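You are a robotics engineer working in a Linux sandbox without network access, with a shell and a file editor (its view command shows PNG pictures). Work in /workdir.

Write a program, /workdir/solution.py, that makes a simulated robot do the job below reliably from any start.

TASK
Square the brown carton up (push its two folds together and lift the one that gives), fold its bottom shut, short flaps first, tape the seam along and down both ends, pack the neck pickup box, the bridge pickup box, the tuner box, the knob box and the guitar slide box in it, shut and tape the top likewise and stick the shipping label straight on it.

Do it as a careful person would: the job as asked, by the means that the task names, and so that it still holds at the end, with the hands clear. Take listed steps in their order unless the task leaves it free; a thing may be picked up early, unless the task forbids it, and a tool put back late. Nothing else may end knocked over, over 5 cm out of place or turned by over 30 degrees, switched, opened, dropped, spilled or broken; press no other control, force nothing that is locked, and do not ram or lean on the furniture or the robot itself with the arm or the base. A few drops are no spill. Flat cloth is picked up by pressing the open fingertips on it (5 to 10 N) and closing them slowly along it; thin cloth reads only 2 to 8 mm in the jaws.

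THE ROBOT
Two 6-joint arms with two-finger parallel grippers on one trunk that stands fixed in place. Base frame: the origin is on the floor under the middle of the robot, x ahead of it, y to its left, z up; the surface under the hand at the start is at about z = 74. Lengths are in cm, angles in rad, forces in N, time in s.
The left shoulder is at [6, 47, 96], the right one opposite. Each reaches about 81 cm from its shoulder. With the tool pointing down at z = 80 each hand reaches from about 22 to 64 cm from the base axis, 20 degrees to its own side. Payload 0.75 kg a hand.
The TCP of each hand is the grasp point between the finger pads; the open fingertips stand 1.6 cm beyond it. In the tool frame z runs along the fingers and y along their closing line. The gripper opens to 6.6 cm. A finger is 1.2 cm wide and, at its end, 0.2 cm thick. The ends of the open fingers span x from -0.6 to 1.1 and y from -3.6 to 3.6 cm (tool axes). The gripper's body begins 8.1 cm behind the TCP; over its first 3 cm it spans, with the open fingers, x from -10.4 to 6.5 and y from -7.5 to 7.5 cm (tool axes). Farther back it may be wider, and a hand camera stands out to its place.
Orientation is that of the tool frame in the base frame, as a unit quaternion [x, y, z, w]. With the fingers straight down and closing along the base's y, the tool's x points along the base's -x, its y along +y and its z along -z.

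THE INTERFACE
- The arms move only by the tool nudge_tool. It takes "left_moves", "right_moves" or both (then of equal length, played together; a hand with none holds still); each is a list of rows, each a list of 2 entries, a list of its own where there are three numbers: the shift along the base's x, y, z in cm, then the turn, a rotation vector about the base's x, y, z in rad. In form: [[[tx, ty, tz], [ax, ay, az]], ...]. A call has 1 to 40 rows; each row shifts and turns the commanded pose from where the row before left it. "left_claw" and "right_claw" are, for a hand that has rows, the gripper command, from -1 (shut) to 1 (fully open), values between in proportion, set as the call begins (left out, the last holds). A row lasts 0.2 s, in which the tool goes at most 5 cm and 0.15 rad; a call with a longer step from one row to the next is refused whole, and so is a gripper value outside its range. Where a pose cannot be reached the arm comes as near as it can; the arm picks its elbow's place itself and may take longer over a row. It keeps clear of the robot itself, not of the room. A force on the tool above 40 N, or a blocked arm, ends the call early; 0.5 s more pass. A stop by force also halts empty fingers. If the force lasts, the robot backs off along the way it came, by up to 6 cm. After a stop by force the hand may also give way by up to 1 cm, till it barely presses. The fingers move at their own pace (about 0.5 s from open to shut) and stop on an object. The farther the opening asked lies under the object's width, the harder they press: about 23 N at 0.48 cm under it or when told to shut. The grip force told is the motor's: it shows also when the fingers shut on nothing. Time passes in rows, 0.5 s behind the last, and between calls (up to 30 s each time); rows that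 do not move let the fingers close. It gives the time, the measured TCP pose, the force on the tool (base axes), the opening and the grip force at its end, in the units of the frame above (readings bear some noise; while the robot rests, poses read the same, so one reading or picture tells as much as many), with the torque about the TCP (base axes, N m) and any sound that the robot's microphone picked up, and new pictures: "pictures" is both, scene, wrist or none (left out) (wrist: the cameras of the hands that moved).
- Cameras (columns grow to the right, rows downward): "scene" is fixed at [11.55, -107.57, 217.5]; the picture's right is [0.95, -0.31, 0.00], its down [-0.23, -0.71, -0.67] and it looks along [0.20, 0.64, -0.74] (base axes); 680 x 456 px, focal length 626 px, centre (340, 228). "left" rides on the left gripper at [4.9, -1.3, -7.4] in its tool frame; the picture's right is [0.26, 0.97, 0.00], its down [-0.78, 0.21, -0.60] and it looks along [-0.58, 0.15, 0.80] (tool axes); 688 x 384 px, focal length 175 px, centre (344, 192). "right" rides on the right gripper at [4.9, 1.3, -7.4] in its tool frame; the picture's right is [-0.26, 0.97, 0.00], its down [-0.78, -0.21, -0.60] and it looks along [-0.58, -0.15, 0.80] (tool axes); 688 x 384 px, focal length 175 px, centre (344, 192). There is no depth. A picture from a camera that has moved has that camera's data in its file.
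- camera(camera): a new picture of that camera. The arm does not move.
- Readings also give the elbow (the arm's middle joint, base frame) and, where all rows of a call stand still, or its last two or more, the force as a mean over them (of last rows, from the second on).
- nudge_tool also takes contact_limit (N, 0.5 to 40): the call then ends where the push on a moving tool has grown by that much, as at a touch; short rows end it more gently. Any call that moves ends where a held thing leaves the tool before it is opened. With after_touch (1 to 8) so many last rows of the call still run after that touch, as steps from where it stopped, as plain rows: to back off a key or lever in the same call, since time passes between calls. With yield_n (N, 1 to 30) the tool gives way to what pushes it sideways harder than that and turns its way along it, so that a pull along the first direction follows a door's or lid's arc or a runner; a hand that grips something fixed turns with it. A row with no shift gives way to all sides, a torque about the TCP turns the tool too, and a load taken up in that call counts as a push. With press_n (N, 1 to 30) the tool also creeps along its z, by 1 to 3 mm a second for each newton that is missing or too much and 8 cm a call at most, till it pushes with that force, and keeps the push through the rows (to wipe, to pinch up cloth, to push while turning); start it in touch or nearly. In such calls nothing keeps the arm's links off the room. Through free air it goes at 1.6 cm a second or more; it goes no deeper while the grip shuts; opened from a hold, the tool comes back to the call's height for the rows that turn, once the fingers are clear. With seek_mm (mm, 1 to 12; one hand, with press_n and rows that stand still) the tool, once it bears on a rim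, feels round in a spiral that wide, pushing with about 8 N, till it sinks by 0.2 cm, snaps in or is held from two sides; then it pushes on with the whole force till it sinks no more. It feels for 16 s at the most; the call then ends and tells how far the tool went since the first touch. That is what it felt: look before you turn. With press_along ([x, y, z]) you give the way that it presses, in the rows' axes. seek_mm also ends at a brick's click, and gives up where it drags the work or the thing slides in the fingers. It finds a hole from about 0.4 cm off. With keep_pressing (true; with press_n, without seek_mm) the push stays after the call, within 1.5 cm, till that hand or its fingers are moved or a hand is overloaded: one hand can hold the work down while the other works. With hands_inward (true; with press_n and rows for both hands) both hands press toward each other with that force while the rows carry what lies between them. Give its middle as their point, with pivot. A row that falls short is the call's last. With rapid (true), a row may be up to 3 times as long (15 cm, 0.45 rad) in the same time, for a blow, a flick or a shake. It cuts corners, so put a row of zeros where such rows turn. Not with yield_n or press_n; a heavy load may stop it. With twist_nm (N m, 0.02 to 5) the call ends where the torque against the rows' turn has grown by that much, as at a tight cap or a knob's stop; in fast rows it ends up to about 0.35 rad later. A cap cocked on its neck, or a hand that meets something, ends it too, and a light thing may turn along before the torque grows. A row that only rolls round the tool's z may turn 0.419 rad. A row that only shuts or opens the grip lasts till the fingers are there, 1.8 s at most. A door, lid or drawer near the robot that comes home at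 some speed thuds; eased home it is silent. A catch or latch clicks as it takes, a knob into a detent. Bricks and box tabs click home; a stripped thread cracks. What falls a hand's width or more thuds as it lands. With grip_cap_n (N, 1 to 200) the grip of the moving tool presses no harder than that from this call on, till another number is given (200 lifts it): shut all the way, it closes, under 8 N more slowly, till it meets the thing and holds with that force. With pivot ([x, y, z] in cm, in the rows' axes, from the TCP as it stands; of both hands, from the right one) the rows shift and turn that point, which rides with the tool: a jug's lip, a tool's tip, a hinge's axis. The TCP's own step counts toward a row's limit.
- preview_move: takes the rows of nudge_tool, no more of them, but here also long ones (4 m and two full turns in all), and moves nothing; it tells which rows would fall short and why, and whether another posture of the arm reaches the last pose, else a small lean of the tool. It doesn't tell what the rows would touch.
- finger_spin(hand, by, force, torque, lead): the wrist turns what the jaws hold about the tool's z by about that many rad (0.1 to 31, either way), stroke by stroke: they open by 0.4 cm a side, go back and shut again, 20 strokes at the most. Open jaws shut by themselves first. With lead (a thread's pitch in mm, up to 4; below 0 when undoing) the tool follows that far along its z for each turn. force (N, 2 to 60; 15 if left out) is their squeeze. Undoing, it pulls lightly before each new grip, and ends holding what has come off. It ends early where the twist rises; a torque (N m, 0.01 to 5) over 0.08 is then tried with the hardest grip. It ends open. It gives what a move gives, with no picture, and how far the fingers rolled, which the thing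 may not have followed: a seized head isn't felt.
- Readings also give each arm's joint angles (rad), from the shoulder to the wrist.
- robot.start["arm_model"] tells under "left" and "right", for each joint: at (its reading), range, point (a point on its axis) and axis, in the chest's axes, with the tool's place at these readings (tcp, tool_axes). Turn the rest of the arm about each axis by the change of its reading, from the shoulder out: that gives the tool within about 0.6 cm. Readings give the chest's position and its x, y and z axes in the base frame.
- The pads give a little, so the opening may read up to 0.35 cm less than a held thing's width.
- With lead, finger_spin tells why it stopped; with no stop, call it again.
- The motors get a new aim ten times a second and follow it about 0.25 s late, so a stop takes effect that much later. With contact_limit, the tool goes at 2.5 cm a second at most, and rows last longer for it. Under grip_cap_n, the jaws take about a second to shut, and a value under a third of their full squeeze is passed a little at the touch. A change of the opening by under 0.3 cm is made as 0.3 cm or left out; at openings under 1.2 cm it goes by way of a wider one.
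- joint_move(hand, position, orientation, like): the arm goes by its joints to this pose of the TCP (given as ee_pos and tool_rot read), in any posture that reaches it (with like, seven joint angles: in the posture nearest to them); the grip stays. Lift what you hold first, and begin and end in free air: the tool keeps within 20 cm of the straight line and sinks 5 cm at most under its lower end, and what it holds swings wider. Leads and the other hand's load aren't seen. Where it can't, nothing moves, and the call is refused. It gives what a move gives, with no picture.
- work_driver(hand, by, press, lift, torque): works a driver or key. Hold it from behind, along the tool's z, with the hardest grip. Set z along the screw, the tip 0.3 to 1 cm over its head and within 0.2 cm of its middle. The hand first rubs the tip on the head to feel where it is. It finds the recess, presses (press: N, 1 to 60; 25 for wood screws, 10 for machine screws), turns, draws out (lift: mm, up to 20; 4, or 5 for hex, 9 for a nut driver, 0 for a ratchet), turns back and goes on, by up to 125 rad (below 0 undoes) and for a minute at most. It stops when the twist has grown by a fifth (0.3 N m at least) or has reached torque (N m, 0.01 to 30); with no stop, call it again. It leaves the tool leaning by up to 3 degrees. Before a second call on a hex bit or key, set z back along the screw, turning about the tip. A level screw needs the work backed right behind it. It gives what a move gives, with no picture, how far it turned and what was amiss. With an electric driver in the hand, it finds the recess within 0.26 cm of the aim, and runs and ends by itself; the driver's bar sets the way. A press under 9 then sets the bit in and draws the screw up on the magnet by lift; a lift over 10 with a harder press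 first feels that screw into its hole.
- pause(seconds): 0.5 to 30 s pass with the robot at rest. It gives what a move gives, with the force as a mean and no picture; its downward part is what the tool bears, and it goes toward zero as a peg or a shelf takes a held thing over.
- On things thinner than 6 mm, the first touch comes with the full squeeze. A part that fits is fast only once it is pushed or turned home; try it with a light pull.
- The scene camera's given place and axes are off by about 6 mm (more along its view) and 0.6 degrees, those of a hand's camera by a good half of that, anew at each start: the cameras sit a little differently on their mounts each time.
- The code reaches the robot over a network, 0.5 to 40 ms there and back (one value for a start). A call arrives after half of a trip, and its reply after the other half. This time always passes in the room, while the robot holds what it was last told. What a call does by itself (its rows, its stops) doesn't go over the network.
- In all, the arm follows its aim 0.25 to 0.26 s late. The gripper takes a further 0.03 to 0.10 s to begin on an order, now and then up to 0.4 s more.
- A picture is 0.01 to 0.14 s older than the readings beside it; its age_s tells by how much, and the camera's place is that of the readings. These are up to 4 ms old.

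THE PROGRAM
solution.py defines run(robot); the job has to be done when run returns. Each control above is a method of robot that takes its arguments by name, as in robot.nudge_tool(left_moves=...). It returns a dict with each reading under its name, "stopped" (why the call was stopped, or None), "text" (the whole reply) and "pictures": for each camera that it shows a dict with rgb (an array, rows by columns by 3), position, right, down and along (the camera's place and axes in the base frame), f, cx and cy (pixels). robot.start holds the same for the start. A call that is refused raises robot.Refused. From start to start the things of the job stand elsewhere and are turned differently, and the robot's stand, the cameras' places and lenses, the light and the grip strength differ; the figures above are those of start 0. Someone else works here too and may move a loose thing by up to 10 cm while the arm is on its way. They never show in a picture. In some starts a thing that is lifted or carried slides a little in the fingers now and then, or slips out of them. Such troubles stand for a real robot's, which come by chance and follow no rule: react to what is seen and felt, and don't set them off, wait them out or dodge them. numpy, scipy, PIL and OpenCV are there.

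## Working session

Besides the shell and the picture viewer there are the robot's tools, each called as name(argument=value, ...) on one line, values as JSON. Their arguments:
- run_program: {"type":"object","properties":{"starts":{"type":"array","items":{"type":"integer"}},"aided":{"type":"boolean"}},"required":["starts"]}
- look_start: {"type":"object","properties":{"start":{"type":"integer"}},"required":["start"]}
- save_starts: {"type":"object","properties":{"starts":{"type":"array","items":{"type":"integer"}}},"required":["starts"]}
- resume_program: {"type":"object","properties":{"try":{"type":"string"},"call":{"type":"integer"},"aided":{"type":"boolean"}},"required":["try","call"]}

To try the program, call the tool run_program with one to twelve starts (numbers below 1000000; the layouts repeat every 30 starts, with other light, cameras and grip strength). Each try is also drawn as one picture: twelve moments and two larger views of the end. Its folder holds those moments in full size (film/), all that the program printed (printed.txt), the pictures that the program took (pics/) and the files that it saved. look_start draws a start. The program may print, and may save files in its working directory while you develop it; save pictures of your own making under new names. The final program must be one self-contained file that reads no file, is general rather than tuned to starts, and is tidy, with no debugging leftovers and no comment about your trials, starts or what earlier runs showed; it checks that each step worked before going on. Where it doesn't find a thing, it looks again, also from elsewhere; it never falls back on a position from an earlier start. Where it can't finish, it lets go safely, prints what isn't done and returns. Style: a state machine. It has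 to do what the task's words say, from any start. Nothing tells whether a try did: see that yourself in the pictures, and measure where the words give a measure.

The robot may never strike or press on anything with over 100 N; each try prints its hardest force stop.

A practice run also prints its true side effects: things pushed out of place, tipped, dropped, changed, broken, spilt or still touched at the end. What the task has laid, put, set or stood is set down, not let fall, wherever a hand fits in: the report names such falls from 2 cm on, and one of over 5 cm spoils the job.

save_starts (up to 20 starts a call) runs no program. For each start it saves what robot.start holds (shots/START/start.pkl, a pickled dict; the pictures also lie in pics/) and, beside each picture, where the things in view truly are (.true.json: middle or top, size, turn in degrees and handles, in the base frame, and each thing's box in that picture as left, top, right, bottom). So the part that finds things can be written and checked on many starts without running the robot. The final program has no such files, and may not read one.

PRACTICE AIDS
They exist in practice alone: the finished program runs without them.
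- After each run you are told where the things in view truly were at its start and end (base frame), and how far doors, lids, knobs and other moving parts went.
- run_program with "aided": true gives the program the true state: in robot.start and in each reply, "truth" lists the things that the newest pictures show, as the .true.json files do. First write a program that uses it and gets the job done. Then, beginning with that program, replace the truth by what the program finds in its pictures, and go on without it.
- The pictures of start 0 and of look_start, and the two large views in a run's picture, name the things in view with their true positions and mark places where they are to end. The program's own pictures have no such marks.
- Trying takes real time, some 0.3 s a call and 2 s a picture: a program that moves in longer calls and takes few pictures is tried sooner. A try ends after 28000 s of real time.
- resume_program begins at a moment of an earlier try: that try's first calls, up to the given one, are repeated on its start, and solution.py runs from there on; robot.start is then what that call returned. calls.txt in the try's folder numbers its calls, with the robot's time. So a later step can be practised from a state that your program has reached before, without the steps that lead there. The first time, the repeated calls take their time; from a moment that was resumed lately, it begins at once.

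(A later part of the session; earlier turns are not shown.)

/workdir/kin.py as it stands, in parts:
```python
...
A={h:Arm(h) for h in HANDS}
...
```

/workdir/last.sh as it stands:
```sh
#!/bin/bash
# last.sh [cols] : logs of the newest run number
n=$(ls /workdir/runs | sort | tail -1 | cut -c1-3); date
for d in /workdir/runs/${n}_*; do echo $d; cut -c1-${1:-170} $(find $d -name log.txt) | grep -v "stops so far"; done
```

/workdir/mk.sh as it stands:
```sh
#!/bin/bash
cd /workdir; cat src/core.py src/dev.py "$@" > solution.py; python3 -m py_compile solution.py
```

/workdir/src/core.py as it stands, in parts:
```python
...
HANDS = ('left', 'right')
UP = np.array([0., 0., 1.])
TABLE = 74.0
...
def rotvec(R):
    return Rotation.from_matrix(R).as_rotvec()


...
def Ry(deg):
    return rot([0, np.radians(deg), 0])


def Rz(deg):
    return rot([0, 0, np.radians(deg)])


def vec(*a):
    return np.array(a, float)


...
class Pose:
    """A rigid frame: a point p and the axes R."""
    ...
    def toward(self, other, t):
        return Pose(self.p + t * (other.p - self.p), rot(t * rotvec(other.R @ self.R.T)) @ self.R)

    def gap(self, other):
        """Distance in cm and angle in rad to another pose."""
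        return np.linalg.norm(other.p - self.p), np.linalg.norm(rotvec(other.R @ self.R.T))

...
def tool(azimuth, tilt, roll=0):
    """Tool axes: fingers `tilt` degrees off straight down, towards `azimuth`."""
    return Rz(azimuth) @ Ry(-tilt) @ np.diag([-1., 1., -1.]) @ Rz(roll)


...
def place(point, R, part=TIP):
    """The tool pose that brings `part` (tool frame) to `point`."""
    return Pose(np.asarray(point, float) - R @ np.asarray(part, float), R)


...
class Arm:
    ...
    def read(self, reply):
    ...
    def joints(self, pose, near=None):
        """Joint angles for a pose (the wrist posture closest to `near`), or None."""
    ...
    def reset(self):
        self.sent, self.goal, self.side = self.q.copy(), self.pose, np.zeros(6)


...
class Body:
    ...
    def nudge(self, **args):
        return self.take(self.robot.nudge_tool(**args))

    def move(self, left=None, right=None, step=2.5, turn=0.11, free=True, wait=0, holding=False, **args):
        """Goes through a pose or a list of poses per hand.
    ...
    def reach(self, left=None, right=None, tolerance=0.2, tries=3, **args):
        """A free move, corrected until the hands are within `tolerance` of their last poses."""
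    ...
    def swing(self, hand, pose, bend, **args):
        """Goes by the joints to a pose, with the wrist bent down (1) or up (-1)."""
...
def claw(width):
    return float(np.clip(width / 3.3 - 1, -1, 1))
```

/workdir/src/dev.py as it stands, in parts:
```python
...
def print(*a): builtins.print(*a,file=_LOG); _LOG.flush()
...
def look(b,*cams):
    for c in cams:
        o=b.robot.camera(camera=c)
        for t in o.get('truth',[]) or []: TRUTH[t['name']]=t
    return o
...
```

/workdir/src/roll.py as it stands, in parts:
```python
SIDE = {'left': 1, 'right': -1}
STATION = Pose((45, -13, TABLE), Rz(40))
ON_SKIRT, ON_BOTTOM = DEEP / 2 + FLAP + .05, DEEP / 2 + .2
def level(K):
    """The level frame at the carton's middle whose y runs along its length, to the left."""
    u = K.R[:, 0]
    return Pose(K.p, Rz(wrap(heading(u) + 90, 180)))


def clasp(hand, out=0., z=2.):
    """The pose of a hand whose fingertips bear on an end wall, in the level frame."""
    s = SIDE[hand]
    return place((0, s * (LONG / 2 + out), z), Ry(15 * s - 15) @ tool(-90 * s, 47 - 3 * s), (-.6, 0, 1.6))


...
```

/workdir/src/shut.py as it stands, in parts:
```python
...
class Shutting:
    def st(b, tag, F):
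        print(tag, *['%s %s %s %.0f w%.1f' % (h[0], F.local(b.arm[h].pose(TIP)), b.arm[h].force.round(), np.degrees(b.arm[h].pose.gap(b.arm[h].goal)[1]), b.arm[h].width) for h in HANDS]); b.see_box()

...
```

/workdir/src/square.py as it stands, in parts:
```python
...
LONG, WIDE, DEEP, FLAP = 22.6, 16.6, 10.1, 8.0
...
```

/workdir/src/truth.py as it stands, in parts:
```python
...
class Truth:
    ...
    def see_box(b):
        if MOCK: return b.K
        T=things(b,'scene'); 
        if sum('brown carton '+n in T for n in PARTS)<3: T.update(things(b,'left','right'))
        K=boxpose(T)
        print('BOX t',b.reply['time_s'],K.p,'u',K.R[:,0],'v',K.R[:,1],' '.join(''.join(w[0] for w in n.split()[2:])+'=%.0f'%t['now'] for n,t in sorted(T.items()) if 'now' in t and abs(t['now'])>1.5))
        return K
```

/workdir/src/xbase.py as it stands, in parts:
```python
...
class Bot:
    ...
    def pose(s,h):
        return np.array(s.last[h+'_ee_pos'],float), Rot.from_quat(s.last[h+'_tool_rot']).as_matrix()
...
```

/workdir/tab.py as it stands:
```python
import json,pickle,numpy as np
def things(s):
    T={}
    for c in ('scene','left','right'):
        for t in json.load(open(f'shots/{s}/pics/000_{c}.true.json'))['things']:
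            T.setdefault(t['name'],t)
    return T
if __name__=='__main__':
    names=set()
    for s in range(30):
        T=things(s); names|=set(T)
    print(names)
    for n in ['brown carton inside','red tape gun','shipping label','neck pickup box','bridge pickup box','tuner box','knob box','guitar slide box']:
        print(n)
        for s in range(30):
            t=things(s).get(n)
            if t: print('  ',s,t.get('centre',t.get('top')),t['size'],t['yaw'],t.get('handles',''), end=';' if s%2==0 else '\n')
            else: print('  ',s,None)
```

```bash
cd /workdir; ./last.sh 170; cat mock.py; cat kin.py; cat util.py
```

```text
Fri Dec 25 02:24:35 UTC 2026
/workdir/runs/082_start7
BOX t 173.4 [42.06 -1.17 87.12] u [-0.09 -1.    0.  ] v [-0. -0. -1.] bbf=52 bw=90 fbf=48 lbf=87 lw=90 rbf=87 rw=90
clasp l [ 1.   11.91  0.98] [-8. 13.  1.] 2 w6.6 r [  1.92 -11.75   0.87] [ -6. -13.   2.] 3 w6.6
BOX t 178.9 [42.35 -0.95 87.13] u [-0.07 -1.   -0.  ] v [-0.  0. -1.] bbf=52 bw=90 lbf=87 lw=90 rbf=87 rw=90
t l [ 1.14 11.97  0.7 ] [ 1.  6. -6.] 1 w6.6 r [  1.93 -11.73   0.67] [ 2. -7. -6.] 3 w6.6
BOX t 179.9 [42.35 -0.9  87.15] u [-0.07 -1.   -0.  ] v [ 0.  0. -1.] bbf=52 fbf=48 lbf=87 lw=90 rbf=87 rw=90
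[42.06 -1.17 88.92] -5.1939191530510564
t l [ 1.38 11.76  0.84] [10.  1. -2.] 2 w6.6 r [  1.49 -11.78   1.04] [-6. -9.  2.] 2 w6.6
BOX t 181.2 [40.82 -3.47 87.62] u [ 0.08 -1.   -0.05] v [-0.    0.05 -1.  ] bbf=52 bw=90 lbf=87 lw=90 rbf=87 rw=90
[42.65 -3.54 88.92] 3.8448646775591553
t l [ 1.16 11.22  0.65] [ 8.  1. -3.] 1 w6.6 r [  1.34 -12.27   1.09] [-6. -9.  2.] 3 w6.6
BOX t 182.6 [39.69 -7.1  87.52] u [ 0.24 -0.97 -0.03] v [-0.01  0.03 -1.  ] bbf=51 bw=90 lbf=87 lw=90 rbf=87 rw=90
[43.24 -5.9  88.92] 12.883648508169363
t l [ 0.5 10.8  0.7] [-8. 16.  1.] 2 w6.6 r [  1.09 -12.55   1.25] [-6. -8.  0.] 3 w6.6
BOX t 183.9 [ 39.06 -11.04  87.44] u [ 0.4  -0.92 -0.03] v [-0.01  0.03 -1.  ] bbf=51 bw=90 lbf=87 lw=90 rbf=87 rw=90
[43.82 -8.27 88.92] 21.92243233877958
t l [ 0.03 10.72  0.59] [-10.  15.   2.] 2 w6.6 r [  0.53 -12.62   1.3 ] [-6. -7.  1.] 3 w6.6
BOX t 185.3 [ 39.22 -14.75  87.37] u [ 0.52 -0.85 -0.02] v [-0.01  0.02 -1.  ] bbf=51 bw=90 fbf=48 lbf=87 lw=90 rbf=87 rw=90
[ 44.41 -10.63  88.92] 30.96121616938978
t l [-0.37 10.77  0.62] [-8. 16.  1.] 3 w6.6 r [  0.14 -12.57   1.25] [-7. -5.  1.] 3 w6.6
BOX t 186.6 [ 39.88 -18.44  87.27] u [ 0.64 -0.77 -0.01] v [-0.01  0.01 -1.  ] bbf=51 bw=90 lbf=87 lw=90 rbf=87 rw=90
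[ 45.   -13.    88.92] 39.99999999999999
"""kinematic stand-in for the robot: catches python errors and unreachable poses"""
import sys,os,pickle,runpy,numpy as np,json,copy
from scipy.spatial.transform import Rotation as Rot
s=int(sys.argv[1]) if len(sys.argv)>1 else 0
st=pickle.load(open(f'/workdir/shots/{s}/start.pkl','rb'))
from tab import things
if len(sys.argv)>2: st['right_ee_pos']=[35,-15,92]
os.chdir('/workdir'); TR=list(things(s).values())
os.makedirs('/tmp/mock',exist_ok=True); os.chdir('/tmp/mock')
sys.path.insert(0,'/workdir'); import geo,kin
for h in ('left','right'):
    e=os.environ.get(h[0].upper()+'Q')
    if e:
        A=geo.Arm(h); q=np.array(eval(e)); P=A.forward(q); st[h+'_ee_pos']=P.p.tolist(); st[h+'_tool_rot']=Rot.from_matrix(P.R).as_quat().tolist(); st[h+'_joint angles']=np.insert(q*A.signs,2,0).tolist()
G=runpy.run_path('/workdir/solution.py',init_globals={'MOCK':True})
W=set()
def warn(n,h,k,*a):
    if (n,h,k) not in W: W.add((n,h,k)); import traceback; print('mock:',k,h,[f'{f.name}:{f.lineno}' for f in traceback.extract_stack() if 'solution' in f.filename][1:3],*a)
class R:
    class Refused(Exception): pass
    def __init__(s):
        s.o=dict(st); s.o['truth']=TR; s.start=dict(s.o); s.n=0; s.q={}
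    def nudge_tool(s,**k):
        n=0; seq={h:[geo.Pose(s.o[h+'_ee_pos'],Rot.from_quat(s.o[h+'_tool_rot']).as_matrix())] for h in ('left','right')}
        for h in ('left','right'):
            if h+'_claw' in k: s.o[h+'_grip_width']=(k[h+'_claw']+1)*3.3
            if h+'_moves' not in k: continue
            p=np.array(s.o[h+'_ee_pos']);M=Rot.from_quat(s.o[h+'_tool_rot']); n=len(k[h+'_moves']); assert 0<n<=40
            for t,a in k[h+'_moves']:
                assert np.linalg.norm(t)<=5 and np.linalg.norm(a)<=.15,('row',h,t,a)
                p=p+t;M=Rot.from_rotvec(a)*M
                P=geo.Pose(p,M.as_matrix()); seq[h].append(P); A=geo.Arm(h); w=s.o[h+'_grip_width']; q0=s.q.get(h,np.delete(s.o[h+'_joint angles'],2)*A.signs); q=A.joints(P,q0)
                if q is None: warn(s.n,h,'reach',p); continue
                s.q[h]=q
                if min((q-A.LOW).min(),(A.HIGH-q).min())<.08 or q[2]<.42: warn(s.n,h,'limit',p,q)
                if abs(q-q0).max()>.45: warn(s.n,h,'fast joint',p,q)
                if geo.plat(P,w,16,83)<1.5: warn(s.n,h,'platform',p,geo.plat(P,w,16,83))
            s.o[h+'_ee_pos']=p.tolist();s.o[h+'_tool_rot']=M.as_quat().tolist()
            A=G['Arm'](h);P=G['Pose'](p,M.as_matrix());q=A.joints(P,np.delete(s.o[h+'_joint angles'],2)*A.signs)
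            q=s.q.get(h)
            if q is not None: s.o[h+'_joint angles']=np.insert(q*A.signs,2,0).tolist()
        d=min(kin.dist(*[kin.cloud(h,seq[h][min(i,len(seq[h])-1)],s.o[h+'_grip_width']) for h in seq]) for i in range(0,n+1,2))
        if d<3: warn(s.n,'both','arms',round(d,1))
        s.n+=1;s.o['time_s']+=.5+.2*n; s.o['text']='';s.o['stopped']=None
        return dict(s.o)
    def joint_move(s,hand,position,orientation,like):
        s.o[hand+'_ee_pos']=position; s.o[hand+'_tool_rot']=orientation; s.o[hand+'_joint angles']=like; s.q[hand]=np.delete(like,2)*geo.Arm(hand).signs; s.n+=1; s.o['time_s']+=4
        return dict(s.o)
    def camera(s,camera): return dict(pictures={camera:st['pictures'][camera]},truth=TR,text='')
    def preview_move(s,**k): return dict(text='')
    def pause(s,seconds): return dict(s.o)
r=R();G['run'](r);os.system('grep FAILED log.txt');print('mock ok',r.n,'calls',round(r.o['time_s']),'s')
"""dev: arm clearances and kinematic checks"""
exec(open('/workdir/geo.py').read().split("if __name__")[0])
from scipy.spatial import cKDTree
A={h:Arm(h) for h in HANDS}
def body2():
    return np.vstack([boxpts((-2.5,-7.5,-11.1),(2.5,7.5,-8.1),6),boxpts((-10.4,-2.5,-14),(-3,2.5,-8.8),5),boxpts((3,-3,-11.5),(7,3.5,-7.2)),boxpts((-3,-3,-22),(3,3,-11),5)])
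def elbow(arm,q):
    a=q[1]+arm.BEND; return arm.shoulder+rot([0,0,q[0]])@(arm.UPPER*vec(np.sin(a),0,np.cos(a)))
def cloud(h,pose,width=0,fing=True):
    arm=A[h]; q=arm.joints(pose); P=[pose(body2())]+([pose(fingers(width))] if fing else [])
    if q is not None:
        e=elbow(arm,q); w=pose(0,0,-20); d=unit(w-e); n=unit(np.cross(d,UP)); m=np.cross(d,n)
        P.append(np.array([e+t*(w-e)+3*(np.cos(a)*n+np.sin(a)*m) for t in np.linspace(0,1,16) for a in np.arange(8)*np.pi/4]))
    return np.vstack(P)
def dist(a,b): return cKDTree(a).query(b)[0].min()
def gunpts():
    c=lambda x,y,r,z0,z1:[(x+r*np.cos(a),y+r*np.sin(a),z) for a in np.arange(24)*np.pi/12 for z in np.linspace(z0,z1,3)]
    return np.array(c(2.7,.75,5.5,-2.9,2.9)+c(14.1,-5,1.25,-2.9,2.9)+list(boxpts((-15.35,-3,-2.9),(-3.4,-.5,.5),5)))
def gunpose(roller,lean,az=0):
    R=Rz(az)@Ry(-lean)@np.array([[0,1,0],[0,0,-1],[-1,0,0.]])
    return place(roller,R,(14.1,-5,0))
def follow(h,poses,near=None,n=6):
    arm=A[h]; Q=[]; q=near
    for a,b in zip(poses,poses[1:]):
        for t in np.linspace(0,1,n):
            q=arm.joints(a.toward(b,t),q)
            if q is None: return None
            Q.append(q)
    return np.array(Q)
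def qmargin(Q): return min((Q-Arm.LOW).min(),(Arm.HIGH-Q).min(),Q[:,2].min()-Arm.BEND-.25)
import numpy as np, json, cv2
from PIL import Image
exec(open('/workdir/src/xbase.py').read()); exec(open('/workdir/src/xkin.py').read())
def load(f):
    f=f[:-4] if f.endswith('.png') else f
    c={k:(np.array(v) if isinstance(v,list) else v) for k,v in json.load(open(f+'.json')).items()}
    c['rgb']=np.array(Image.open(f+'.png').convert('RGB')); return c
def proj(c,P):
    d=np.asarray(P,float)-c['position']; z=d@c['along']
    return np.stack([c['cx']+c['f']*(d@c['right'])/z,c['cy']+c['f']*(d@c['down'])/z],-1)
def back(c,u,v,z):
    d=c['along']+c['right']*(u-c['cx'])/c['f']+c['down']*(v-c['cy'])/c['f']
    return c['position']+d*(z-c['position'][2])/d[2]
def rect(c,o,yaw,z,xr,yr,k=25,grid=True):
    xs=np.arange(xr[0],xr[1],1/k); ys=np.arange(yr[1],yr[0],-1/k)
    X,Y=np.meshgrid(xs,ys); P=np.stack([X,Y,0*X],-1)@Rz(yaw).T+[o[0],o[1],z]
    uv=(proj(c,P)-.5).astype(np.float32); im=cv2.remap(c['rgb'],uv[...,0],uv[...,1],cv2.INTER_CUBIC)
    if grid:
        for x in range(int(xr[0]),int(xr[1])):
            for y in range(int(yr[0]),int(yr[1])):
                cv2.circle(im,(int((x-xr[0])*k),int((yr[1]-y)*k)),2 if x%5==0 and y%5==0 else 1,(0,0,255) if x or y else (0,255,0),-1)
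    return im
```

View /workdir/runs/082_start7/film.png

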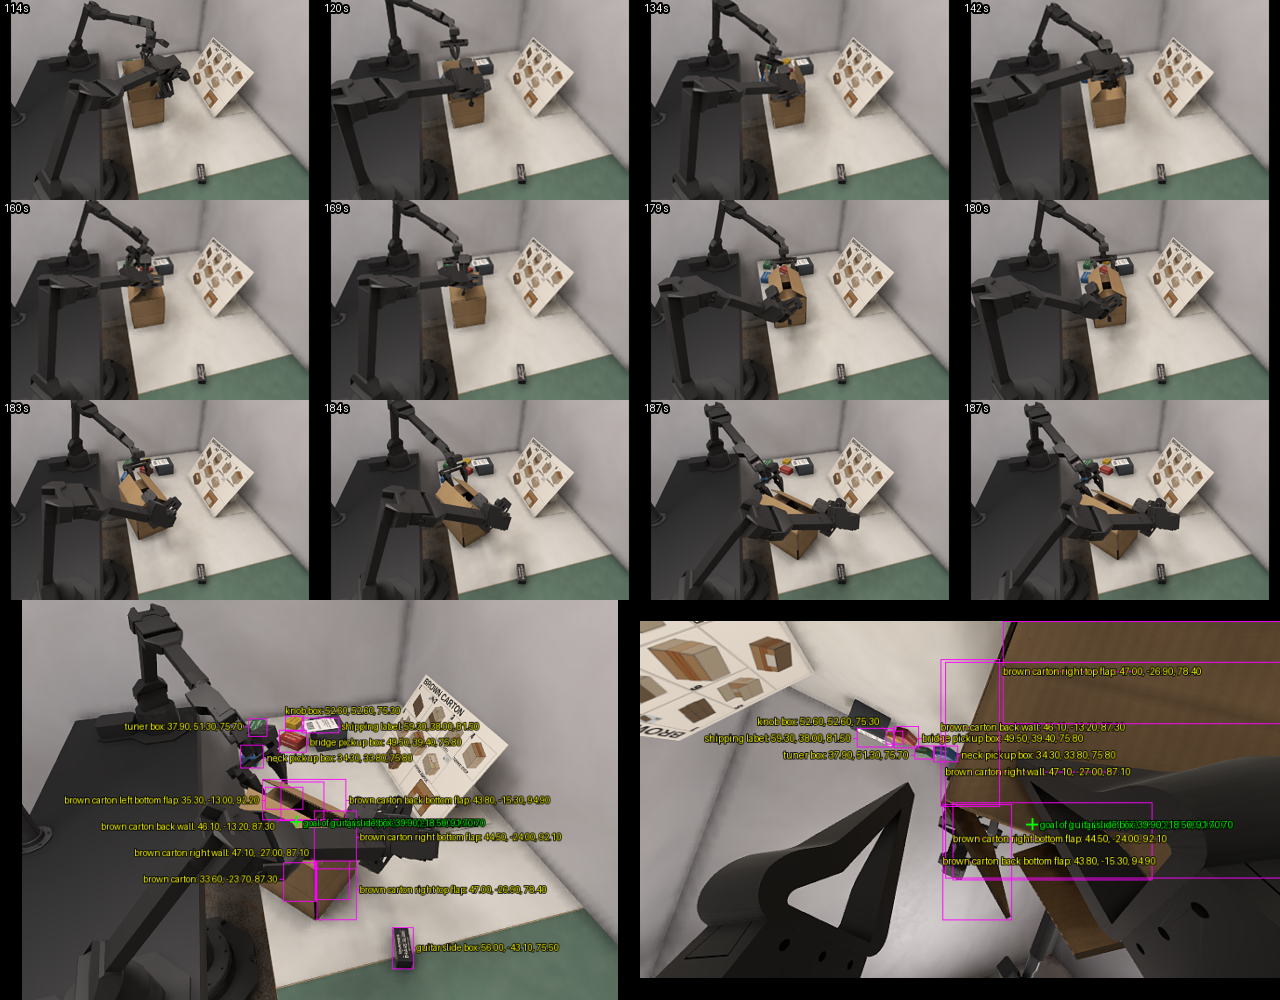

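```bash
cd /workdir; cat > src/t1.py <<'EOF'
class Job(Truth,Squaring,Turning,Shutting,Carrying,Taping,Body): pass
def haul(self,F,frames,force,step=1.2,turn=.06,wait=0):
    rows=[]; last=F
    for G in frames:
        d,a=last.gap(G); n=int(np.ceil(max(d/step,a/turn,1e-6)))
        rows+=[[((G.p-last.p)/n).tolist(),(rotvec(G.R@last.R.T)/n).tolist()]]*n; last=G
    rows+=[self.STILL]*wait
    self.nudge(left_moves=rows,right_moves=rows,press_n=force,hands_inward=True,pivot=(F.p-self.right.pose.p).tolist())
    for a in self.arm.values(): a.reset()
def run(robot):
    self=b=Job(robot); b.K=Pose((42,0,TABLE+ON_SKIRT),Rz(-90))
    F = level(self.see_box()); to=STATION
    end = to + UP * (F.p[2] - TABLE)
    both = lambda *frames, out=-1.7: {h: [f @ clasp(h, out) for f in frames] for h in HANDS}
    self.move(**both(F + UP * 7, F, out=4), left_claw=1, right_claw=1)
    self.reach(**both(F, out=1.2))
    self.move(**both(F,out=-.2), step=.6, free=False); self.st('clasp', F)
    haul(b,F,[],10,wait=8); self.st('squeeze', F)
    haul(b,F,[F+UP*3],10,step=.6); self.st('lift', F); look(b,'left','right')
    last=F+UP*3
    for t in (.33,.66,1):
        G=F.toward(end, t) + UP * 3
        haul(b,last,[G],10); self.st('t', G); print(G.p,G.yaw); last=G
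    haul(b,last,[end],10,step=.5); self.st('down',end)
EOF
./mk.sh src/square.py src/truth.py src/roll.py src/shut.py src/tape.py src/t1.py
```

```text
(no output)
```

resume_program(try="081_start7", call=115, aided=true)

```text
start 7: the program ran to its end; ended at 189 s after 20 calls; force stops 0; side effects: ship carton right is still touched; ship carton left is still touched; picture: runs/083_start7/film.png
truly, at the start (base frame, cm): neck pickup box middle [34.3, 33.8, 75.8], turned -113.0 degrees; brown carton inside top [44.3, 14.0, 82.3], turned -90.0 degrees; bridge pickup box middle [49.5, 39.4, 75.8], turned 130.0 degrees; tuner box middle [37.9, 51.3, 75.7], turned 65.0 degrees; knob box middle [52.6, 52.6, 75.3], turned -135.0 degrees; guitar slide box middle [56.0, -43.1, 75.5], turned 74.0 degrees; shipping label middle [59.3, 38.0, 81.5], turned -90.0 degrees; brown carton back bottom flap middle [39.7, -2.0, 75.1], turned to 0.0 degrees (shut 90.0, open 0.0); brown carton right bottom flap middle [40.1, -5.0, 74.5], turned to -0.0 degrees (shut 90.0, open 0.0); brown carton front bottom flap middle [39.7, 14.0, 74.2], turned to 0.0 degrees (shut 90.0, open 0.0); brown carton left bottom flap middle [40.1, 17.0, 74.8], turned to 0.0 degrees (shut 90.0, open 0.0); brown carton back wall middle [48.8, -2.0, 75.1], turned to 178.0 degrees (shut 90.0, open 0.0); brown carton right wall middle [48.8, -5.0, 74.5], turned to 2.0 degrees (shut 90.0, open 0.0); brown carton left wall middle [48.8, 17.0, 74.8], turned to 2.0 degrees (shut 90.0, open 0.0); brown carton back top flap middle [57.9, -2.0, 75.1], turned to 0.0 degrees (shut 90.0, open 0.0); brown carton right top flap middle [57.5, -5.0, 74.5], turned to -0.0 degrees (shut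 90.0, open 0.0)
truly, at the end (base frame, cm): brown carton middle [35.6, -22.8, 87.1], turned -50.0 degrees; neck pickup box middle [34.3, 33.8, 75.8], turned -113.0 degrees; bridge pickup box middle [49.5, 39.4, 75.8], turned 130.0 degrees; tuner box middle [37.9, 51.3, 75.7], turned 65.0 degrees; knob box middle [52.6, 52.6, 75.3], turned -135.0 degrees; guitar slide box middle [56.0, -43.1, 75.5], turned 74.0 degrees; shipping label middle [59.3, 38.0, 81.5], turned -90.0 degrees; brown carton right wall middle [49.0, -26.1, 87.1], turned to 90.1 degrees (shut 90.0, open 0.0); brown carton left wall middle [34.7, -8.9, 87.1], turned to 90.1 degrees (shut 90.0, open 0.0); brown carton right bottom flap middle [46.4, -23.0, 92.0], turned to 87.1 degrees (shut 90.0, open 0.0); brown carton left bottom flap middle [37.3, -12.0, 92.0], turned to 87.3 degrees (shut 90.0, open 0.0); brown carton back wall middle [48.1, -12.3, 87.1], turned to 89.9 degrees (shut 90.0, open 0.0); brown carton left top flap middle [34.7, -8.9, 78.4], turned to 0.0 degrees (shut 90.0, open 0.0); brown carton right top flap middle [49.0, -26.1, 78.4], turned to -0.0 degrees (shut 90.0, open 0.0); brown carton back bottom flap middle [45.7, -14.3, 94.8], turned to 51.3 degrees (shut 90.0, open 0.0); brown carton back top flap middle [48.1, -12.3, 78.0], turned to 1.1 degrees (shut 90.0, open 0.0)
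truly, parts that move: brown carton back bottom flap turns from 90 (shut) to 0 (open) degrees: 0 at the start, 0 to 52.1 on the way, 51.3 at the end; brown carton right bottom flap turns from 90 (shut) to 0 (open) degrees: -0 at the start, -0 to 87.1 on the way, 87.1 at the end; brown carton front bottom flap turns from 90 (shut) to 0 (open) degrees: 0 at the start, 0 to 48.2 on the way, 48.1 at the end; brown carton left bottom flap turns from 90 (shut) to 0 (open) degrees: 0 at the start, 0 to 87.4 on the way, 87.3 at the end; brown carton back wall turns from 90 (shut) to 0 (open) degrees: 178 at the start, 89.9 to 178 on the way, 89.9 at the end; brown carton right wall turns from 90 (shut) to 0 (open) degrees: 2 at the start, 2 to 90.1 on the way, 90.1 at the end; brown carton left wall turns from 90 (shut) to 0 (open) degrees: 2 at the start, 2 to 90.1 on the way, 90.1 at the end; brown carton back top flap turns from 90 (shut) to 0 (open) degrees: 0 at the start, 0 to 1.1 on the way, 1.1 at the end
```

```bash
cd /workdir; ./last.sh 170
```

```text
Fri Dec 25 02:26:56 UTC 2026
/workdir/runs/083_start7
BOX t 173.4 [42.06 -1.17 87.12] u [-0.09 -1.    0.  ] v [-0. -0. -1.] bbf=52 bw=90 fbf=48 lbf=87 lw=90 rbf=87 rw=90
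clasp l [-0.01 11.97  1.24] [-7.  4.  2.] 0 w6.6 r [  0.75 -11.87   1.26] [-5. -6.  3.] 1 w6.6
BOX t 178.5 [42.31 -0.95 87.14] u [-0.07 -1.    0.  ] v [-0.  0. -1.] bbf=52 fbf=48 lbf=87 lw=90 rbf=87 rw=90
squeeze l [ 1.2  11.91  0.91] [-8. 13.  1.] 0 w6.6 r [  2.01 -11.75   0.84] [ -6. -14.   3.] 0 w6.6
BOX t 180.7 [42.42 -0.94 87.13] u [-0.06 -1.    0.  ] v [-0. -0. -1.] bbf=52 bw=90 lbf=87 lw=90 rbf=87 rw=90
lift l [ 1.57 12.03  2.19] [ 1. 11. -6.] 0 w6.6 r [  2.57 -11.64   2.36] [  1. -12.  -6.] 0 w6.6
BOX t 182.2 [42.35 -0.86 87.13] u [-0.05 -1.   -0.  ] v [-0.  0. -1.] bbf=52 bw=90 lbf=87 lw=90 rbf=87 rw=90
t l [ 3.99 11.58 -0.81] [ 9.  9. -3.] 0 w6.6 r [  3.37 -11.96   0.92] [ -6. -17.   2.] 0 w6.6
BOX t 183.8 [40.37 -5.59 87.17] u [ 0.15 -0.99 -0.  ] v [-0.  0. -1.] bbf=52 bw=90 fbf=48 lbf=87 lw=90 rbf=87 rw=90
[43.03 -5.07 90.12] 9.72007416745579
t l [ 2.94 10.59 -0.83] [-10.  18.  -2.] 0 w6.6 r [  3.48 -12.76   1.14] [ -3. -14.   2.] 0 w6.6
BOX t 185.3 [ 41.01 -11.45  87.13] u [ 0.43 -0.9  -0.  ] v [-0.  0. -1.] bbf=51 bw=90 lbf=87 lw=90 rbf=87 rw=90
[44.   -8.98 90.12] 24.634067487962636
t l [ 2.89 10.73  0.13] [-14.  20.   1.] 0 w6.6 r [  3.23 -12.59   1.09] [ -5. -11.   1.] 0 w6.6
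BOX t 186.8 [ 41.4  -17.14  87.3 ] u [ 0.64 -0.76 -0.01] v [-0.01  0.01 -1.  ] bbf=51 bw=90 lbf=87 lw=90 rbf=87 rw=90
[ 45.   -13.    90.12] 39.99999999999999
down l [ 2.92 10.17  0.29] [-10.  13.   3.] 0 w6.6 r [  3.14 -13.17   1.35] [ 10. -11.   3.] 0 w6.6
BOX t 188.6 [ 41.85 -17.5   87.13] u [ 0.64 -0.77  0.  ] v [-0. -0. -1.] bbf=51 bw=90 lbf=87 lw=90 rbf=87 rw=90
```

```bash
cd /workdir; ls runs/083_start7/pics | grep png; cat mont.py; python3 mont.py $(ls runs/083_start7/pics/*left.png runs/083_start7/pics/*right.png | tail -2) $(ls runs/083_start7/pics/*scene.png | tail -5 | head -2) -c 2
```

```text
145_scene.png
150_scene.png
152_scene.png
154_scene.png
155_left.png
156_right.png
158_scene.png
160_scene.png
162_scene.png
164_scene.png
import sys
from PIL import Image, ImageDraw
def mont(files,out,cols=2,scale=1.0,crop=None):
    ims=[Image.open(f).convert('RGB') for f in files]
    if crop: ims=[i.crop(crop) for i in ims]
    ims=[i.resize((int(i.width*scale),int(i.height*scale)),Image.LANCZOS) for i in ims]
    w=max(i.width for i in ims);h=max(i.height for i in ims)
    W=Image.new('RGB',(w*cols,h*((len(ims)+cols-1)//cols)))
    for k,i in enumerate(ims):
        ImageDraw.Draw(i).text((3,3),files[k].split('/')[-1][:-4],fill=(255,255,0))
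        W.paste(i,(w*(k%cols),h*(k//cols)))
    W.save(out)
if __name__=='__main__':
    import argparse
    a=argparse.ArgumentParser(); a.add_argument('files',nargs='+'); a.add_argument('-c',type=int,default=2); a.add_argument('-s',type=float,default=1); a.add_argument('-k'); a.add_argument('-o',default='/workdir/pics/v.png')
    a=a.parse_args(); mont(a.files,a.o,a.c,a.s,tuple(map(int,a.k.split(','))) if a.k else None)
```

View /workdir/pics/v.png

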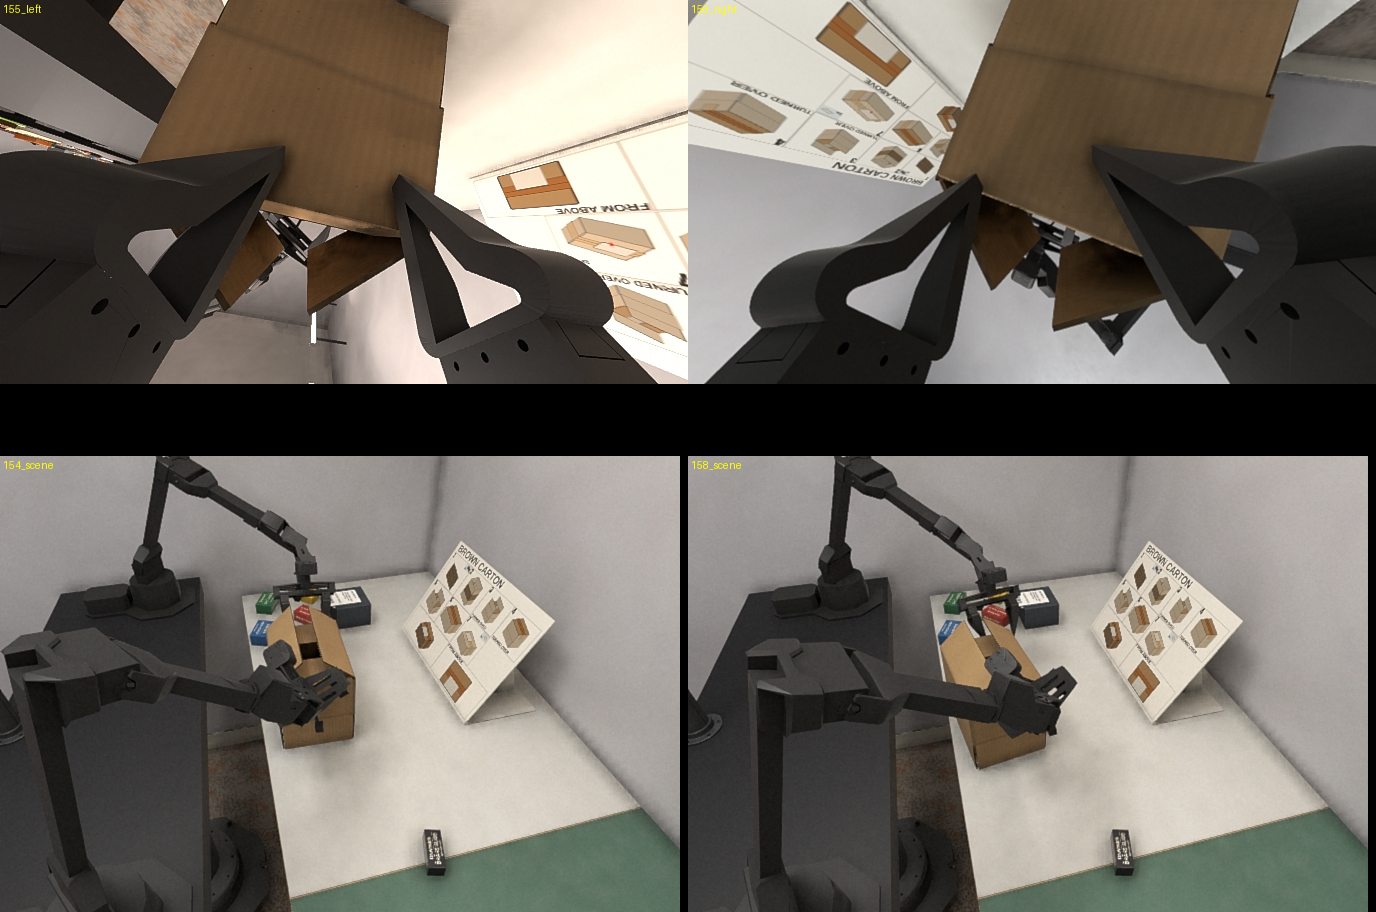

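```bash
cd /workdir; cat src/roll_old.py | head -40; cat geo.py | head -40; cat > src/t1.py <<'EOF'
class Job(Truth,Squaring,Turning,Shutting,Carrying,Taping,Body): pass
def run(robot):
    self=b=Job(robot); b.K=Pose((42,0,TABLE+ON_SKIRT),Rz(-90))
    for name,tilt,roll,w,part in (('shut',47,0,0,(-.6,0,1.6)),('half',47,0,4,(-.6,0,1.6)),('flat',62,0,6.6,(-.6,0,1.6))):
        F = level(self.see_box()); print('----',name)
        cl=lambda h,out: place((0, SIDE[h] * (LONG / 2 + out), 2), Ry(15 * SIDE[h] - 15) @ tool(-90 * SIDE[h], tilt - 3 * SIDE[h],roll), part)
        both = lambda *frames, out=-1.7: {h: [f @ cl(h, out) for f in frames] for h in HANDS}
        self.move(**both(F + UP * 7, F, out=4), left_claw=claw(w), right_claw=claw(w))
        self.reach(**both(F, out=1.2))
        self.move(**both(F), step=.6, free=False); self.st('clasp', F)
        self.move(**both(F+UP*2), step=.6, free=False); self.st('lift', F)
        self.move(**both(F+UP*4), step=.6, free=False); self.st('lift', F); look(b,'left','right')
        self.move(**both(F), step=.6, free=False); self.st('down', F)
        self.move(**both(F,out=4))
EOF
./mk.sh src/square.py src/truth.py src/roll.py src/shut.py src/tape.py src/t1.py;  LQ="[-0.73,0.2,1.5,0.1,1.2,-0.7]" RQ="[0.73,0.2,1.5,-0.1,1.2,0.7]" python3 mock.py 7
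```

```text
SIDE = {'left': 1, 'right': -1}


def level(K):
    """The level frame at the carton's middle whose y runs along its length, to the left."""
    u = K.R[:, 0]
    return Pose(K.p, Rz(wrap(heading(u) + 90, 180)))


def clasp(hand, out=0., lean=22, around=4):
    """The pose of a hand whose fingertips bear on an end wall, in the level frame."""
    s = SIDE[hand]
    z = -Ry(around) @ vec(-np.sin(np.radians(lean)), s * np.cos(np.radians(lean)), 0)
    x = unit(z * z[1] * s - vec(0, s, 0))
    return place((0, s * (LONG / 2 + out), 0), np.column_stack([x, np.cross(z, x), z]), (.85, 0, 1.6))


def pinch(hand, bend=0., back=0., tilt=76, height=2.5):
    """The pose of a hand on a short flap of the lying tube, bent inward by `bend` degrees."""
    s = SIDE[hand]
    hinge = Pose((-4.7, s * 11.15, height), Rz(s * bend))
    return hinge @ Pose((-5.6 - back, 0, 0), tool(0, tilt))


class Turning:
    def stand_up(self, to):
        F = level(self.see_box())
        both = lambda *frames, **how: {h: [f @ pinch(h, **how) for f in frames] for h in HANDS}
        self.travel(92, **{h: p[0] for h, p in both(F, back=6.5).items()}, left_claw=claw(5), right_claw=claw(5))
        self.reach(**both(F), step=1.2)
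        self.grip(left=0, right=0, wait=6); sh(self,'left',F=F); sh(self,'right',F=F); self.see_box()
        high = TABLE + 17
        end = Pose((*to.p[:2], TABLE + 13.1), to.R @ Ry(90))
        a, b = F + UP * (high - F.p[2]), end + UP * (high - end.p[2])
        self.move(**both(a), step=1.2); self.K = a @ Pose(R=Rz(-90)); assert self.see_box().p[2] > high - 3
        self.move(**{h: [(a.toward(b, t) - UP * 2 * t ** 3) @ pinch(h, -25 * t ** 3) for t in np.linspace(0, 1, 10)[1:]] for h in HANDS}, step=1.5, turn=.08); self.see_box()
        self.move(**both(end, bend=-25), step=.6, free=False); self.see_box()
        loose = {h: end @ Pose(pinch(h, -3).p, pinch(h, -25).R) for h in HANDS}; self.K = end @ Pose(R=Rz(-90))
"""dev: gripper point model, clearances"""
exec(open('/workdir/src/core.py').read())
import itertools
np.set_printoptions(precision=2, suppress=True, linewidth=170)
def boxpts(lo,hi,n=4): return np.array(list(itertools.product(*[np.linspace(a,b,n) for a,b in zip(lo,hi)])))
def body(width=0):
    h=width/2
    return dict(rail=boxpts((-3,-7.5,-11.1),(3,7.5,-8.1),6),lump=boxpts((-10.4,-2.1,-11.1),(-3,2.1,-8.1)),cam=boxpts((3,-2,-11.1),(6.5,2,-7.4)),wrist=boxpts((-3,-3,-22),(3,3,-11)))
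def fingers(width=0,start=0.):
    P=[]
    for s in (-1,1):
        for t in np.linspace(start,1,8):
            z=1.6-9.7*t
            for x in (-.35-2.65*t,.85+2.15*t):
                for y in (0,.2+3*t): P.append((x,s*(width/2+y),z))
    return np.array(P)
def allpts(width=0): return np.vstack(list(body(width).values())+[fingers(width)])
def boxdist(pts,F,half):
    d=np.abs(F.local(pts))-half
    return (np.linalg.norm(np.maximum(d,0),axis=1)+np.minimum(d.max(1),0)).min()
def plat(pose,width=0,x0=20,z0=83):
    p=pose(allpts(width)); d=np.stack([p[:,0]-x0,p[:,2]-z0],1)
    return (np.linalg.norm(np.maximum(d,0),axis=1)+np.minimum(d.max(1),0)).min()
if __name__=='__main__':
    D={(90,0):((23,29,31,36),(20,23,26,30)),(90,-30):((23,28,32,34),(20,23,26,29)),(0,0):((19,27,31,37),(17,18,19,29)),(0,-30):((22,27,29,34),(19,20,21,28))}
    for x0,z0 in ((20,83),(16,83),(14,84),(14,82)):
        r=[plat(place((x,12,z),tool(az,t,roll)),6.6,x0,z0) for (roll,az),v in D.items() for z,xs in zip((74.5,82),v) for t,x in zip((0,30,45,60),xs)]
        print(x0,z0,np.array(r).round(1),np.std(r))
mock: limit right ['move:244', 'nudge:223'] [ 41.9  -17.03  90.67] [ 0.36  0.35  2.15  1.8   0.92 -3.01]
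mock: limit right ['reach:260', 'move:244'] [ 42.17 -15.3   89.04] [ 0.4   0.42  2.12  1.88  0.91 -3.08]
mock: limit right ['reach:266', 'move:244'] [ 41.67 -14.56  88.9 ] [ 0.43  0.42  2.12  1.91  0.9  -3.09]
mock: limit right ['reach:266', 'move:244'] [ 42.2  -13.85  89.53] [ 0.44  0.42  2.09  1.91  0.88 -3.08]
mock: limit right ['reach:266', 'move:244'] [ 41.67 -14.56  88.9 ] [ 0.43  0.42  2.12  1.91  0.9  -3.09]
mock: limit right ['move:244', 'nudge:223'] [ 41.97 -13.67  89.11] [ 0.45  0.42  2.1   1.92  0.88 -3.08]
mock: limit right ['move:244', 'nudge:223'] [ 42.22 -10.88  91.08] [ 0.51  0.41  2.04  1.94  0.83 -3.05]
mock: limit right ['move:244', 'nudge:223'] [ 41.73 -11.1   91.31] [ 0.51  0.39  2.05  1.9   0.82 -2.99]
mock: limit right ['move:244', 'nudge:223'] [ 42.   -13.15  90.19] [ 0.46  0.4   2.09  1.92  0.87 -3.08]
mock ok 30 calls 39 s
```

```bash
cd /workdir; sed -i "s/('flat',62,0,6.6/('flat',56,0,6.6/" src/t1.py; ./mk.sh src/square.py src/truth.py src/roll.py src/shut.py src/tape.py src/t1.py
```

```text
(no output)
```

resume_program(try="081_start7", call=115, aided=true)

```text
start 7: the program ran to its end; ended at 209 s after 48 calls; force stops 0; side effects: ship carton left bottom is still touched; ship carton front bottom is still touched; picture: runs/084_start7/film.png
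truly, at the start (base frame, cm): neck pickup box middle [34.3, 33.8, 75.8], turned -113.0 degrees; brown carton inside top [44.3, 14.0, 82.3], turned -90.0 degrees; bridge pickup box middle [49.5, 39.4, 75.8], turned 130.0 degrees; tuner box middle [37.9, 51.3, 75.7], turned 65.0 degrees; knob box middle [52.6, 52.6, 75.3], turned -135.0 degrees; guitar slide box middle [56.0, -43.1, 75.5], turned 74.0 degrees; shipping label middle [59.3, 38.0, 81.5], turned -90.0 degrees; brown carton back bottom flap middle [39.7, -2.0, 75.1], turned to 0.0 degrees (shut 90.0, open 0.0); brown carton right bottom flap middle [40.1, -5.0, 74.5], turned to -0.0 degrees (shut 90.0, open 0.0); brown carton front bottom flap middle [39.7, 14.0, 74.2], turned to 0.0 degrees (shut 90.0, open 0.0); brown carton left bottom flap middle [40.1, 17.0, 74.8], turned to 0.0 degrees (shut 90.0, open 0.0); brown carton back wall middle [48.8, -2.0, 75.1], turned to 178.0 degrees (shut 90.0, open 0.0); brown carton right wall middle [48.8, -5.0, 74.5], turned to 2.0 degrees (shut 90.0, open 0.0); brown carton left wall middle [48.8, 17.0, 74.8], turned to 2.0 degrees (shut 90.0, open 0.0); brown carton back top flap middle [57.9, -2.0, 75.1], turned to 0.0 degrees (shut 90.0, open 0.0); brown carton right top flap middle [57.5, -5.0, 74.5], turned to -0.0 degrees (shut 90.0, open 0.0)
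truly, at the end (base frame, cm): brown carton middle [34.1, 9.4, 89.3], turned -100.0 degrees; neck pickup box middle [34.3, 33.8, 75.8], turned -113.0 degrees; brown carton inside top [42.4, 9.0, 93.7], turned -100.0 degrees; tuner box middle [37.9, 51.3, 75.7], turned 65.0 degrees; knob box middle [52.6, 52.6, 75.3], turned -135.0 degrees; guitar slide box middle [56.0, -43.1, 75.5], turned 74.0 degrees; shipping label middle [59.3, 38.0, 81.5], turned -90.0 degrees; brown carton left bottom flap middle [43.7, 15.8, 92.1], turned to 91.2 degrees (shut 90.0, open 0.0); brown carton left wall middle [44.2, 18.6, 86.6], turned to 90.2 degrees (shut 90.0, open 0.0); brown carton right wall middle [40.3, -2.7, 92.0], turned to 90.2 degrees (shut 90.0, open 0.0); brown carton back bottom flap middle [47.6, 8.9, 96.9], turned to 47.9 degrees (shut 90.0, open 0.0); brown carton right top flap middle [39.9, -4.8, 83.6], turned to -0.0 degrees (shut 90.0, open 0.0); brown carton front bottom flap middle [37.1, 10.8, 97.2], turned to 41.2 degrees (shut 90.0, open 0.0); brown carton back wall middle [50.3, 6.5, 89.3], turned to 89.8 degrees (shut 90.0, open 0.0); brown carton left top flap middle [43.8, 16.5, 78.1], turned to 0.0 degrees (shut 90.0, open 0.0); brown carton right bottom flap middle [41.2, 2.3, 95.8], turned to 86.7 degrees (shut 90.0, open 0.0)
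truly, parts that move: brown carton back bottom flap turns from 90 (shut) to 0 (open) degrees: 0 at the start, 0 to 52.1 on the way, 47.9 at the end; brown carton right bottom flap turns from 90 (shut) to 0 (open) degrees: -0 at the start, -0 to 97.7 on the way, 86.7 at the end; brown carton front bottom flap turns from 90 (shut) to 0 (open) degrees: 0 at the start, 0 to 48.2 on the way, 41.2 at the end; brown carton left bottom flap turns from 90 (shut) to 0 (open) degrees: 0 at the start, 0 to 103.6 on the way, 91.2 at the end; brown carton back wall turns from 90 (shut) to 0 (open) degrees: 178 at the start, 89.8 to 178 on the way, 89.8 at the end; brown carton right wall turns from 90 (shut) to 0 (open) degrees: 2 at the start, 2 to 90.2 on the way, 90.2 at the end; brown carton left wall turns from 90 (shut) to 0 (open) degrees: 2 at the start, 2 to 90.2 on the way, 90.2 at the end; brown carton back top flap turns from 90 (shut) to 0 (open) degrees: 0 at the start, 0 to 0 on the way, 0 at the end
```

```bash
cd /workdir; ./last.sh 130
```

```text
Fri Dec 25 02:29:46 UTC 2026
/workdir/runs/084_start7
BOX t 173.4 [42.06 -1.17 87.12] u [-0.09 -1.    0.  ] v [-0. -0. -1.] bbf=52 bw=90 fbf=48 lbf=87 lw=90 rbf=87 rw=90
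---- shut
clasp l [ 1.13 11.94  0.98] [-7. 12.  2.] 2 w0.0 r [  1.97 -11.74   0.92] [ -6. -14.   2.] 3 w0.0
BOX t 178.9 [42.25 -0.86 87.13] u [-0.08 -1.   -0.  ] v [-0.  0. -1.] bbf=52 bw=90 fbf=48 lbf=87 lw=90 rbf=87 rw=90
lift l [ 1.28 11.98  2.59] [ 1.  6. -6.] 2 w0.0 r [  1.98 -11.7    2.84] [ 1. -8. -6.] 3 w0.0
BOX t 180.3 [42.25 -0.86 87.14] u [-0.07 -1.   -0.  ] v [-0.  0. -1.] bbf=52 fbf=48 lbf=87 lw=90 rbf=87 rw=90
lift l [ 0.94 11.44  4.95] [ 1.  4. -5.] 2 w0.0 r [  1.34 -10.92   5.07] [ 2. -2. -6.] 2 w0.0
BOX t 181.6 [42.   -0.75 87.14] u [-0.08 -1.   -0.  ] v [ 0.  0. -1.] bbf=51 fbf=48 lbf=87 lw=90 rbf=87 rw=90
down l [ 2.63 11.36  4.86] [ 1.  7. 28.] 5 w0.0 r [  2.83 -10.68   4.84] [ -5. -11.  27.] 5 w0.0
BOX t 183.6 [43.63 -0.95 87.  ] u [-0.08 -1.    0.  ] v [-0.  0. -1.] bbf=51 fbf=48 lbf=87 lw=90 rbf=87 rw=90
BOX t 184.7 [42.12 -0.85 87.14] u [-0.08 -1.    0.  ] v [-0.  0. -1.] bbf=51 fbf=48 lbf=87 lw=90 rbf=87 rw=90
---- half
clasp l [ 1.17 11.91  1.09] [-8. 13.  1.] 2 w4.0 r [  1.64 -11.79   0.88] [ -6. -14.   3.] 3 w4.0
BOX t 191.2 [42.32 -0.65 87.13] u [-0.05 -1.   -0.  ] v [-0.  0. -1.] bbf=51 bw=90 lbf=87 lw=90 rbf=87 rw=90
lift l [ 1.22 11.97  2.74] [ 1.  8. -7.] 2 w4.0 r [  1.68 -11.72   2.76] [ 1. -9. -7.] 3 w4.0
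BOX t 192.6 [42.32 -0.56 87.14] u [-0.05 -1.   -0.  ] v [-0.  0. -1.] bbf=51 fbf=48 lbf=87 lw=90 rbf=87 rw=90
lift l [ 1.25 11.69  5.01] [ 1.  6. -5.] 1 w4.0 r [  1.26 -11.27   4.84] [ 1. -7. -5.] 2 w4.0
BOX t 193.9 [42.29 -0.15 87.16] u [-0.08 -1.    0.  ] v [ 0. -0. -1.] bbf=51 fbf=48 lbf=87 lw=90 rbf=87 rw=90
down l [ 2.71 11.66  5.07] [ 1. 13. 30.] 6 w4.0 r [  2.11 -11.19   2.87] [ -1. -10.  15.] 3 w4.1
BOX t 195.9 [43.52 -0.2  87.01] u [-0.1 -1.   0. ] v [-0.  0. -1.] bbf=51 fbf=48 lbf=87 lw=90 rbf=87 rw=90
BOX t 197.0 [42.75  3.13 89.2 ] u [-0.1  -0.97  0.23] v [-0.02 -0.23 -0.97] bbf=51 bw=90 fbf=48 lbf=87 lw=90 rw=90
---- flat
clasp l [ 1.2  12.08  1.09] [-7. 12.  2.] 2 w6.6 r [  1.65 -11.5    1.05] [ -7. -14.   2.] 2 w6.6
BOX t 202.8 [41.22  3.66 87.17] u [-0.07 -1.   -0.  ] v [-0.  0. -1.] bbf=50 bw=90 lbf=87 lw=90 rbf=87 rw=90
lift l [ 1.21 12.06  2.96] [ 2.  8. -8.] 2 w6.6 r [  1.83 -11.31   2.81] [ 0. -9. -8.] 2 w6.6
BOX t 204.2 [41.18  3.91 87.45] u [-0.08 -1.   -0.03] v [ 0.    0.03 -1.  ] bbf=50 bw=90 lbf=87 lw=90 rbf=87 rw=90
lift l [ 0.17 10.25  5.22] [ 1. -1. -6.] 0 w6.6 r [ 0.38 -9.88  5.35] [ 1. -0. -6.] 0 w6.6
BOX t 205.5 [41.33  4.05 87.63] u [-0.15 -0.99 -0.05] v [ 0.01  0.04 -1.  ] bbf=50 bw=91 fbf=47 lbf=88 lw=89 rbf=88 rw=89
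down l [ 0.99 10.3   2.87] [ 4.  1. 13.] 3 w6.6 r [ 1.09 -9.56  4.76] [-4. -6. 23.] 5 w6.5
BOX t 207.5 [42.32  4.4  87.12] u [-0.17 -0.99 -0.  ] v [-0.  0. -1.] bbf=50 bw=90 fbf=45 lbf=104 lw=90 rbf=98 rw=90
```

```bash
cd /workdir; cat > src/t1.py <<'EOF'
class Job(Truth,Squaring,Turning,Shutting,Carrying,Taping,Body): pass
def run(robot):
    self=b=Job(robot); b.K=Pose((42,0,TABLE+ON_SKIRT),Rz(-90)); first=True
    for name,tilt,roll,w,part in (('72',72,180,6.6,(.85,0,1.6)),('60',60,180,6.6,(.85,0,1.6)),('48',48,180,6.6,(.85,0,1.6))):
        F = level(self.see_box()); print('----',name)
        cl=lambda h,out: place((0, SIDE[h] * (LONG / 2 + out), 0), tool(-90 * SIDE[h], tilt,roll), part)
        both = lambda *frames, out=-1.7: {h: [f @ cl(h, out) for f in frames] for h in HANDS}
        if first:
            self.move(**{h:self.arm[h].goal+vec(0,SIDE[h]*8,5) for h in HANDS})
            for h in HANDS: self.swing(h,F@(cl(h,7)+UP*8),1)
            first=False
        self.move(**both(F + UP * 3, F, out=4), left_claw=claw(w), right_claw=claw(w))
        self.reach(**both(F, out=1.2))
        self.move(**both(F), step=.6, free=False); self.st('clasp', F)
        self.move(**both(F+UP*3), step=.6, free=False); self.st('lift', F); look(b,'left','right')
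        self.move(**both(F), step=.6, free=False); self.st('down', F)
        self.move(**both(F,out=4))
EOF
./mk.sh src/square.py src/truth.py src/roll.py src/shut.py src/tape.py src/t1.py; tail -3 runs/084_start7/calls.txt | cut -c1-200; sed -n 115,116p runs/084_start7/calls.txt | cut -c1-300;  LQ="[-0.73,0.2,1.5,0.1,1.2,-0.7]" RQ="[0.73,0.2,1.5,-0.1,1.2,0.7]" python3 mock.py 7
python3 - <<'EOF'
exec(open('/workdir/kin.py').read())
for h,s in (('left',1),('right',-1)):
    for roll in (0,180):
        for tilt in (42,72):
            print(h,roll,tilt,A[h].joints(place((42,s*12,88),tool(-90*s,tilt,roll))))
EOF
```

```text
161 207.5 s nudge_tool
162 207.5 s camera
163 208.6 s nudge_tool
115 173.4 s nudge_tool
116 173.4 s camera
mock ok 27 calls 38 s
left 0 42 [-0.52  0.39  1.79 -0.95  0.79  1.68]
left 0 72 [-0.38  0.54  1.95 -1.68  1.09  2.45]
left 180 42 [-0.52  0.39  1.8  -0.96  0.79 -1.44]
left 180 72 [-0.38  0.55  1.95 -1.68  1.09 -0.68]
right 0 42 [ 0.52  0.39  1.79  0.95  0.79 -1.68]
right 0 72 [ 0.38  0.54  1.95  1.68  1.09 -2.45]
right 180 42 [0.52 0.39 1.8  0.96 0.79 1.44]
right 180 72 [0.38 0.55 1.95 1.68 1.09 0.68]
```

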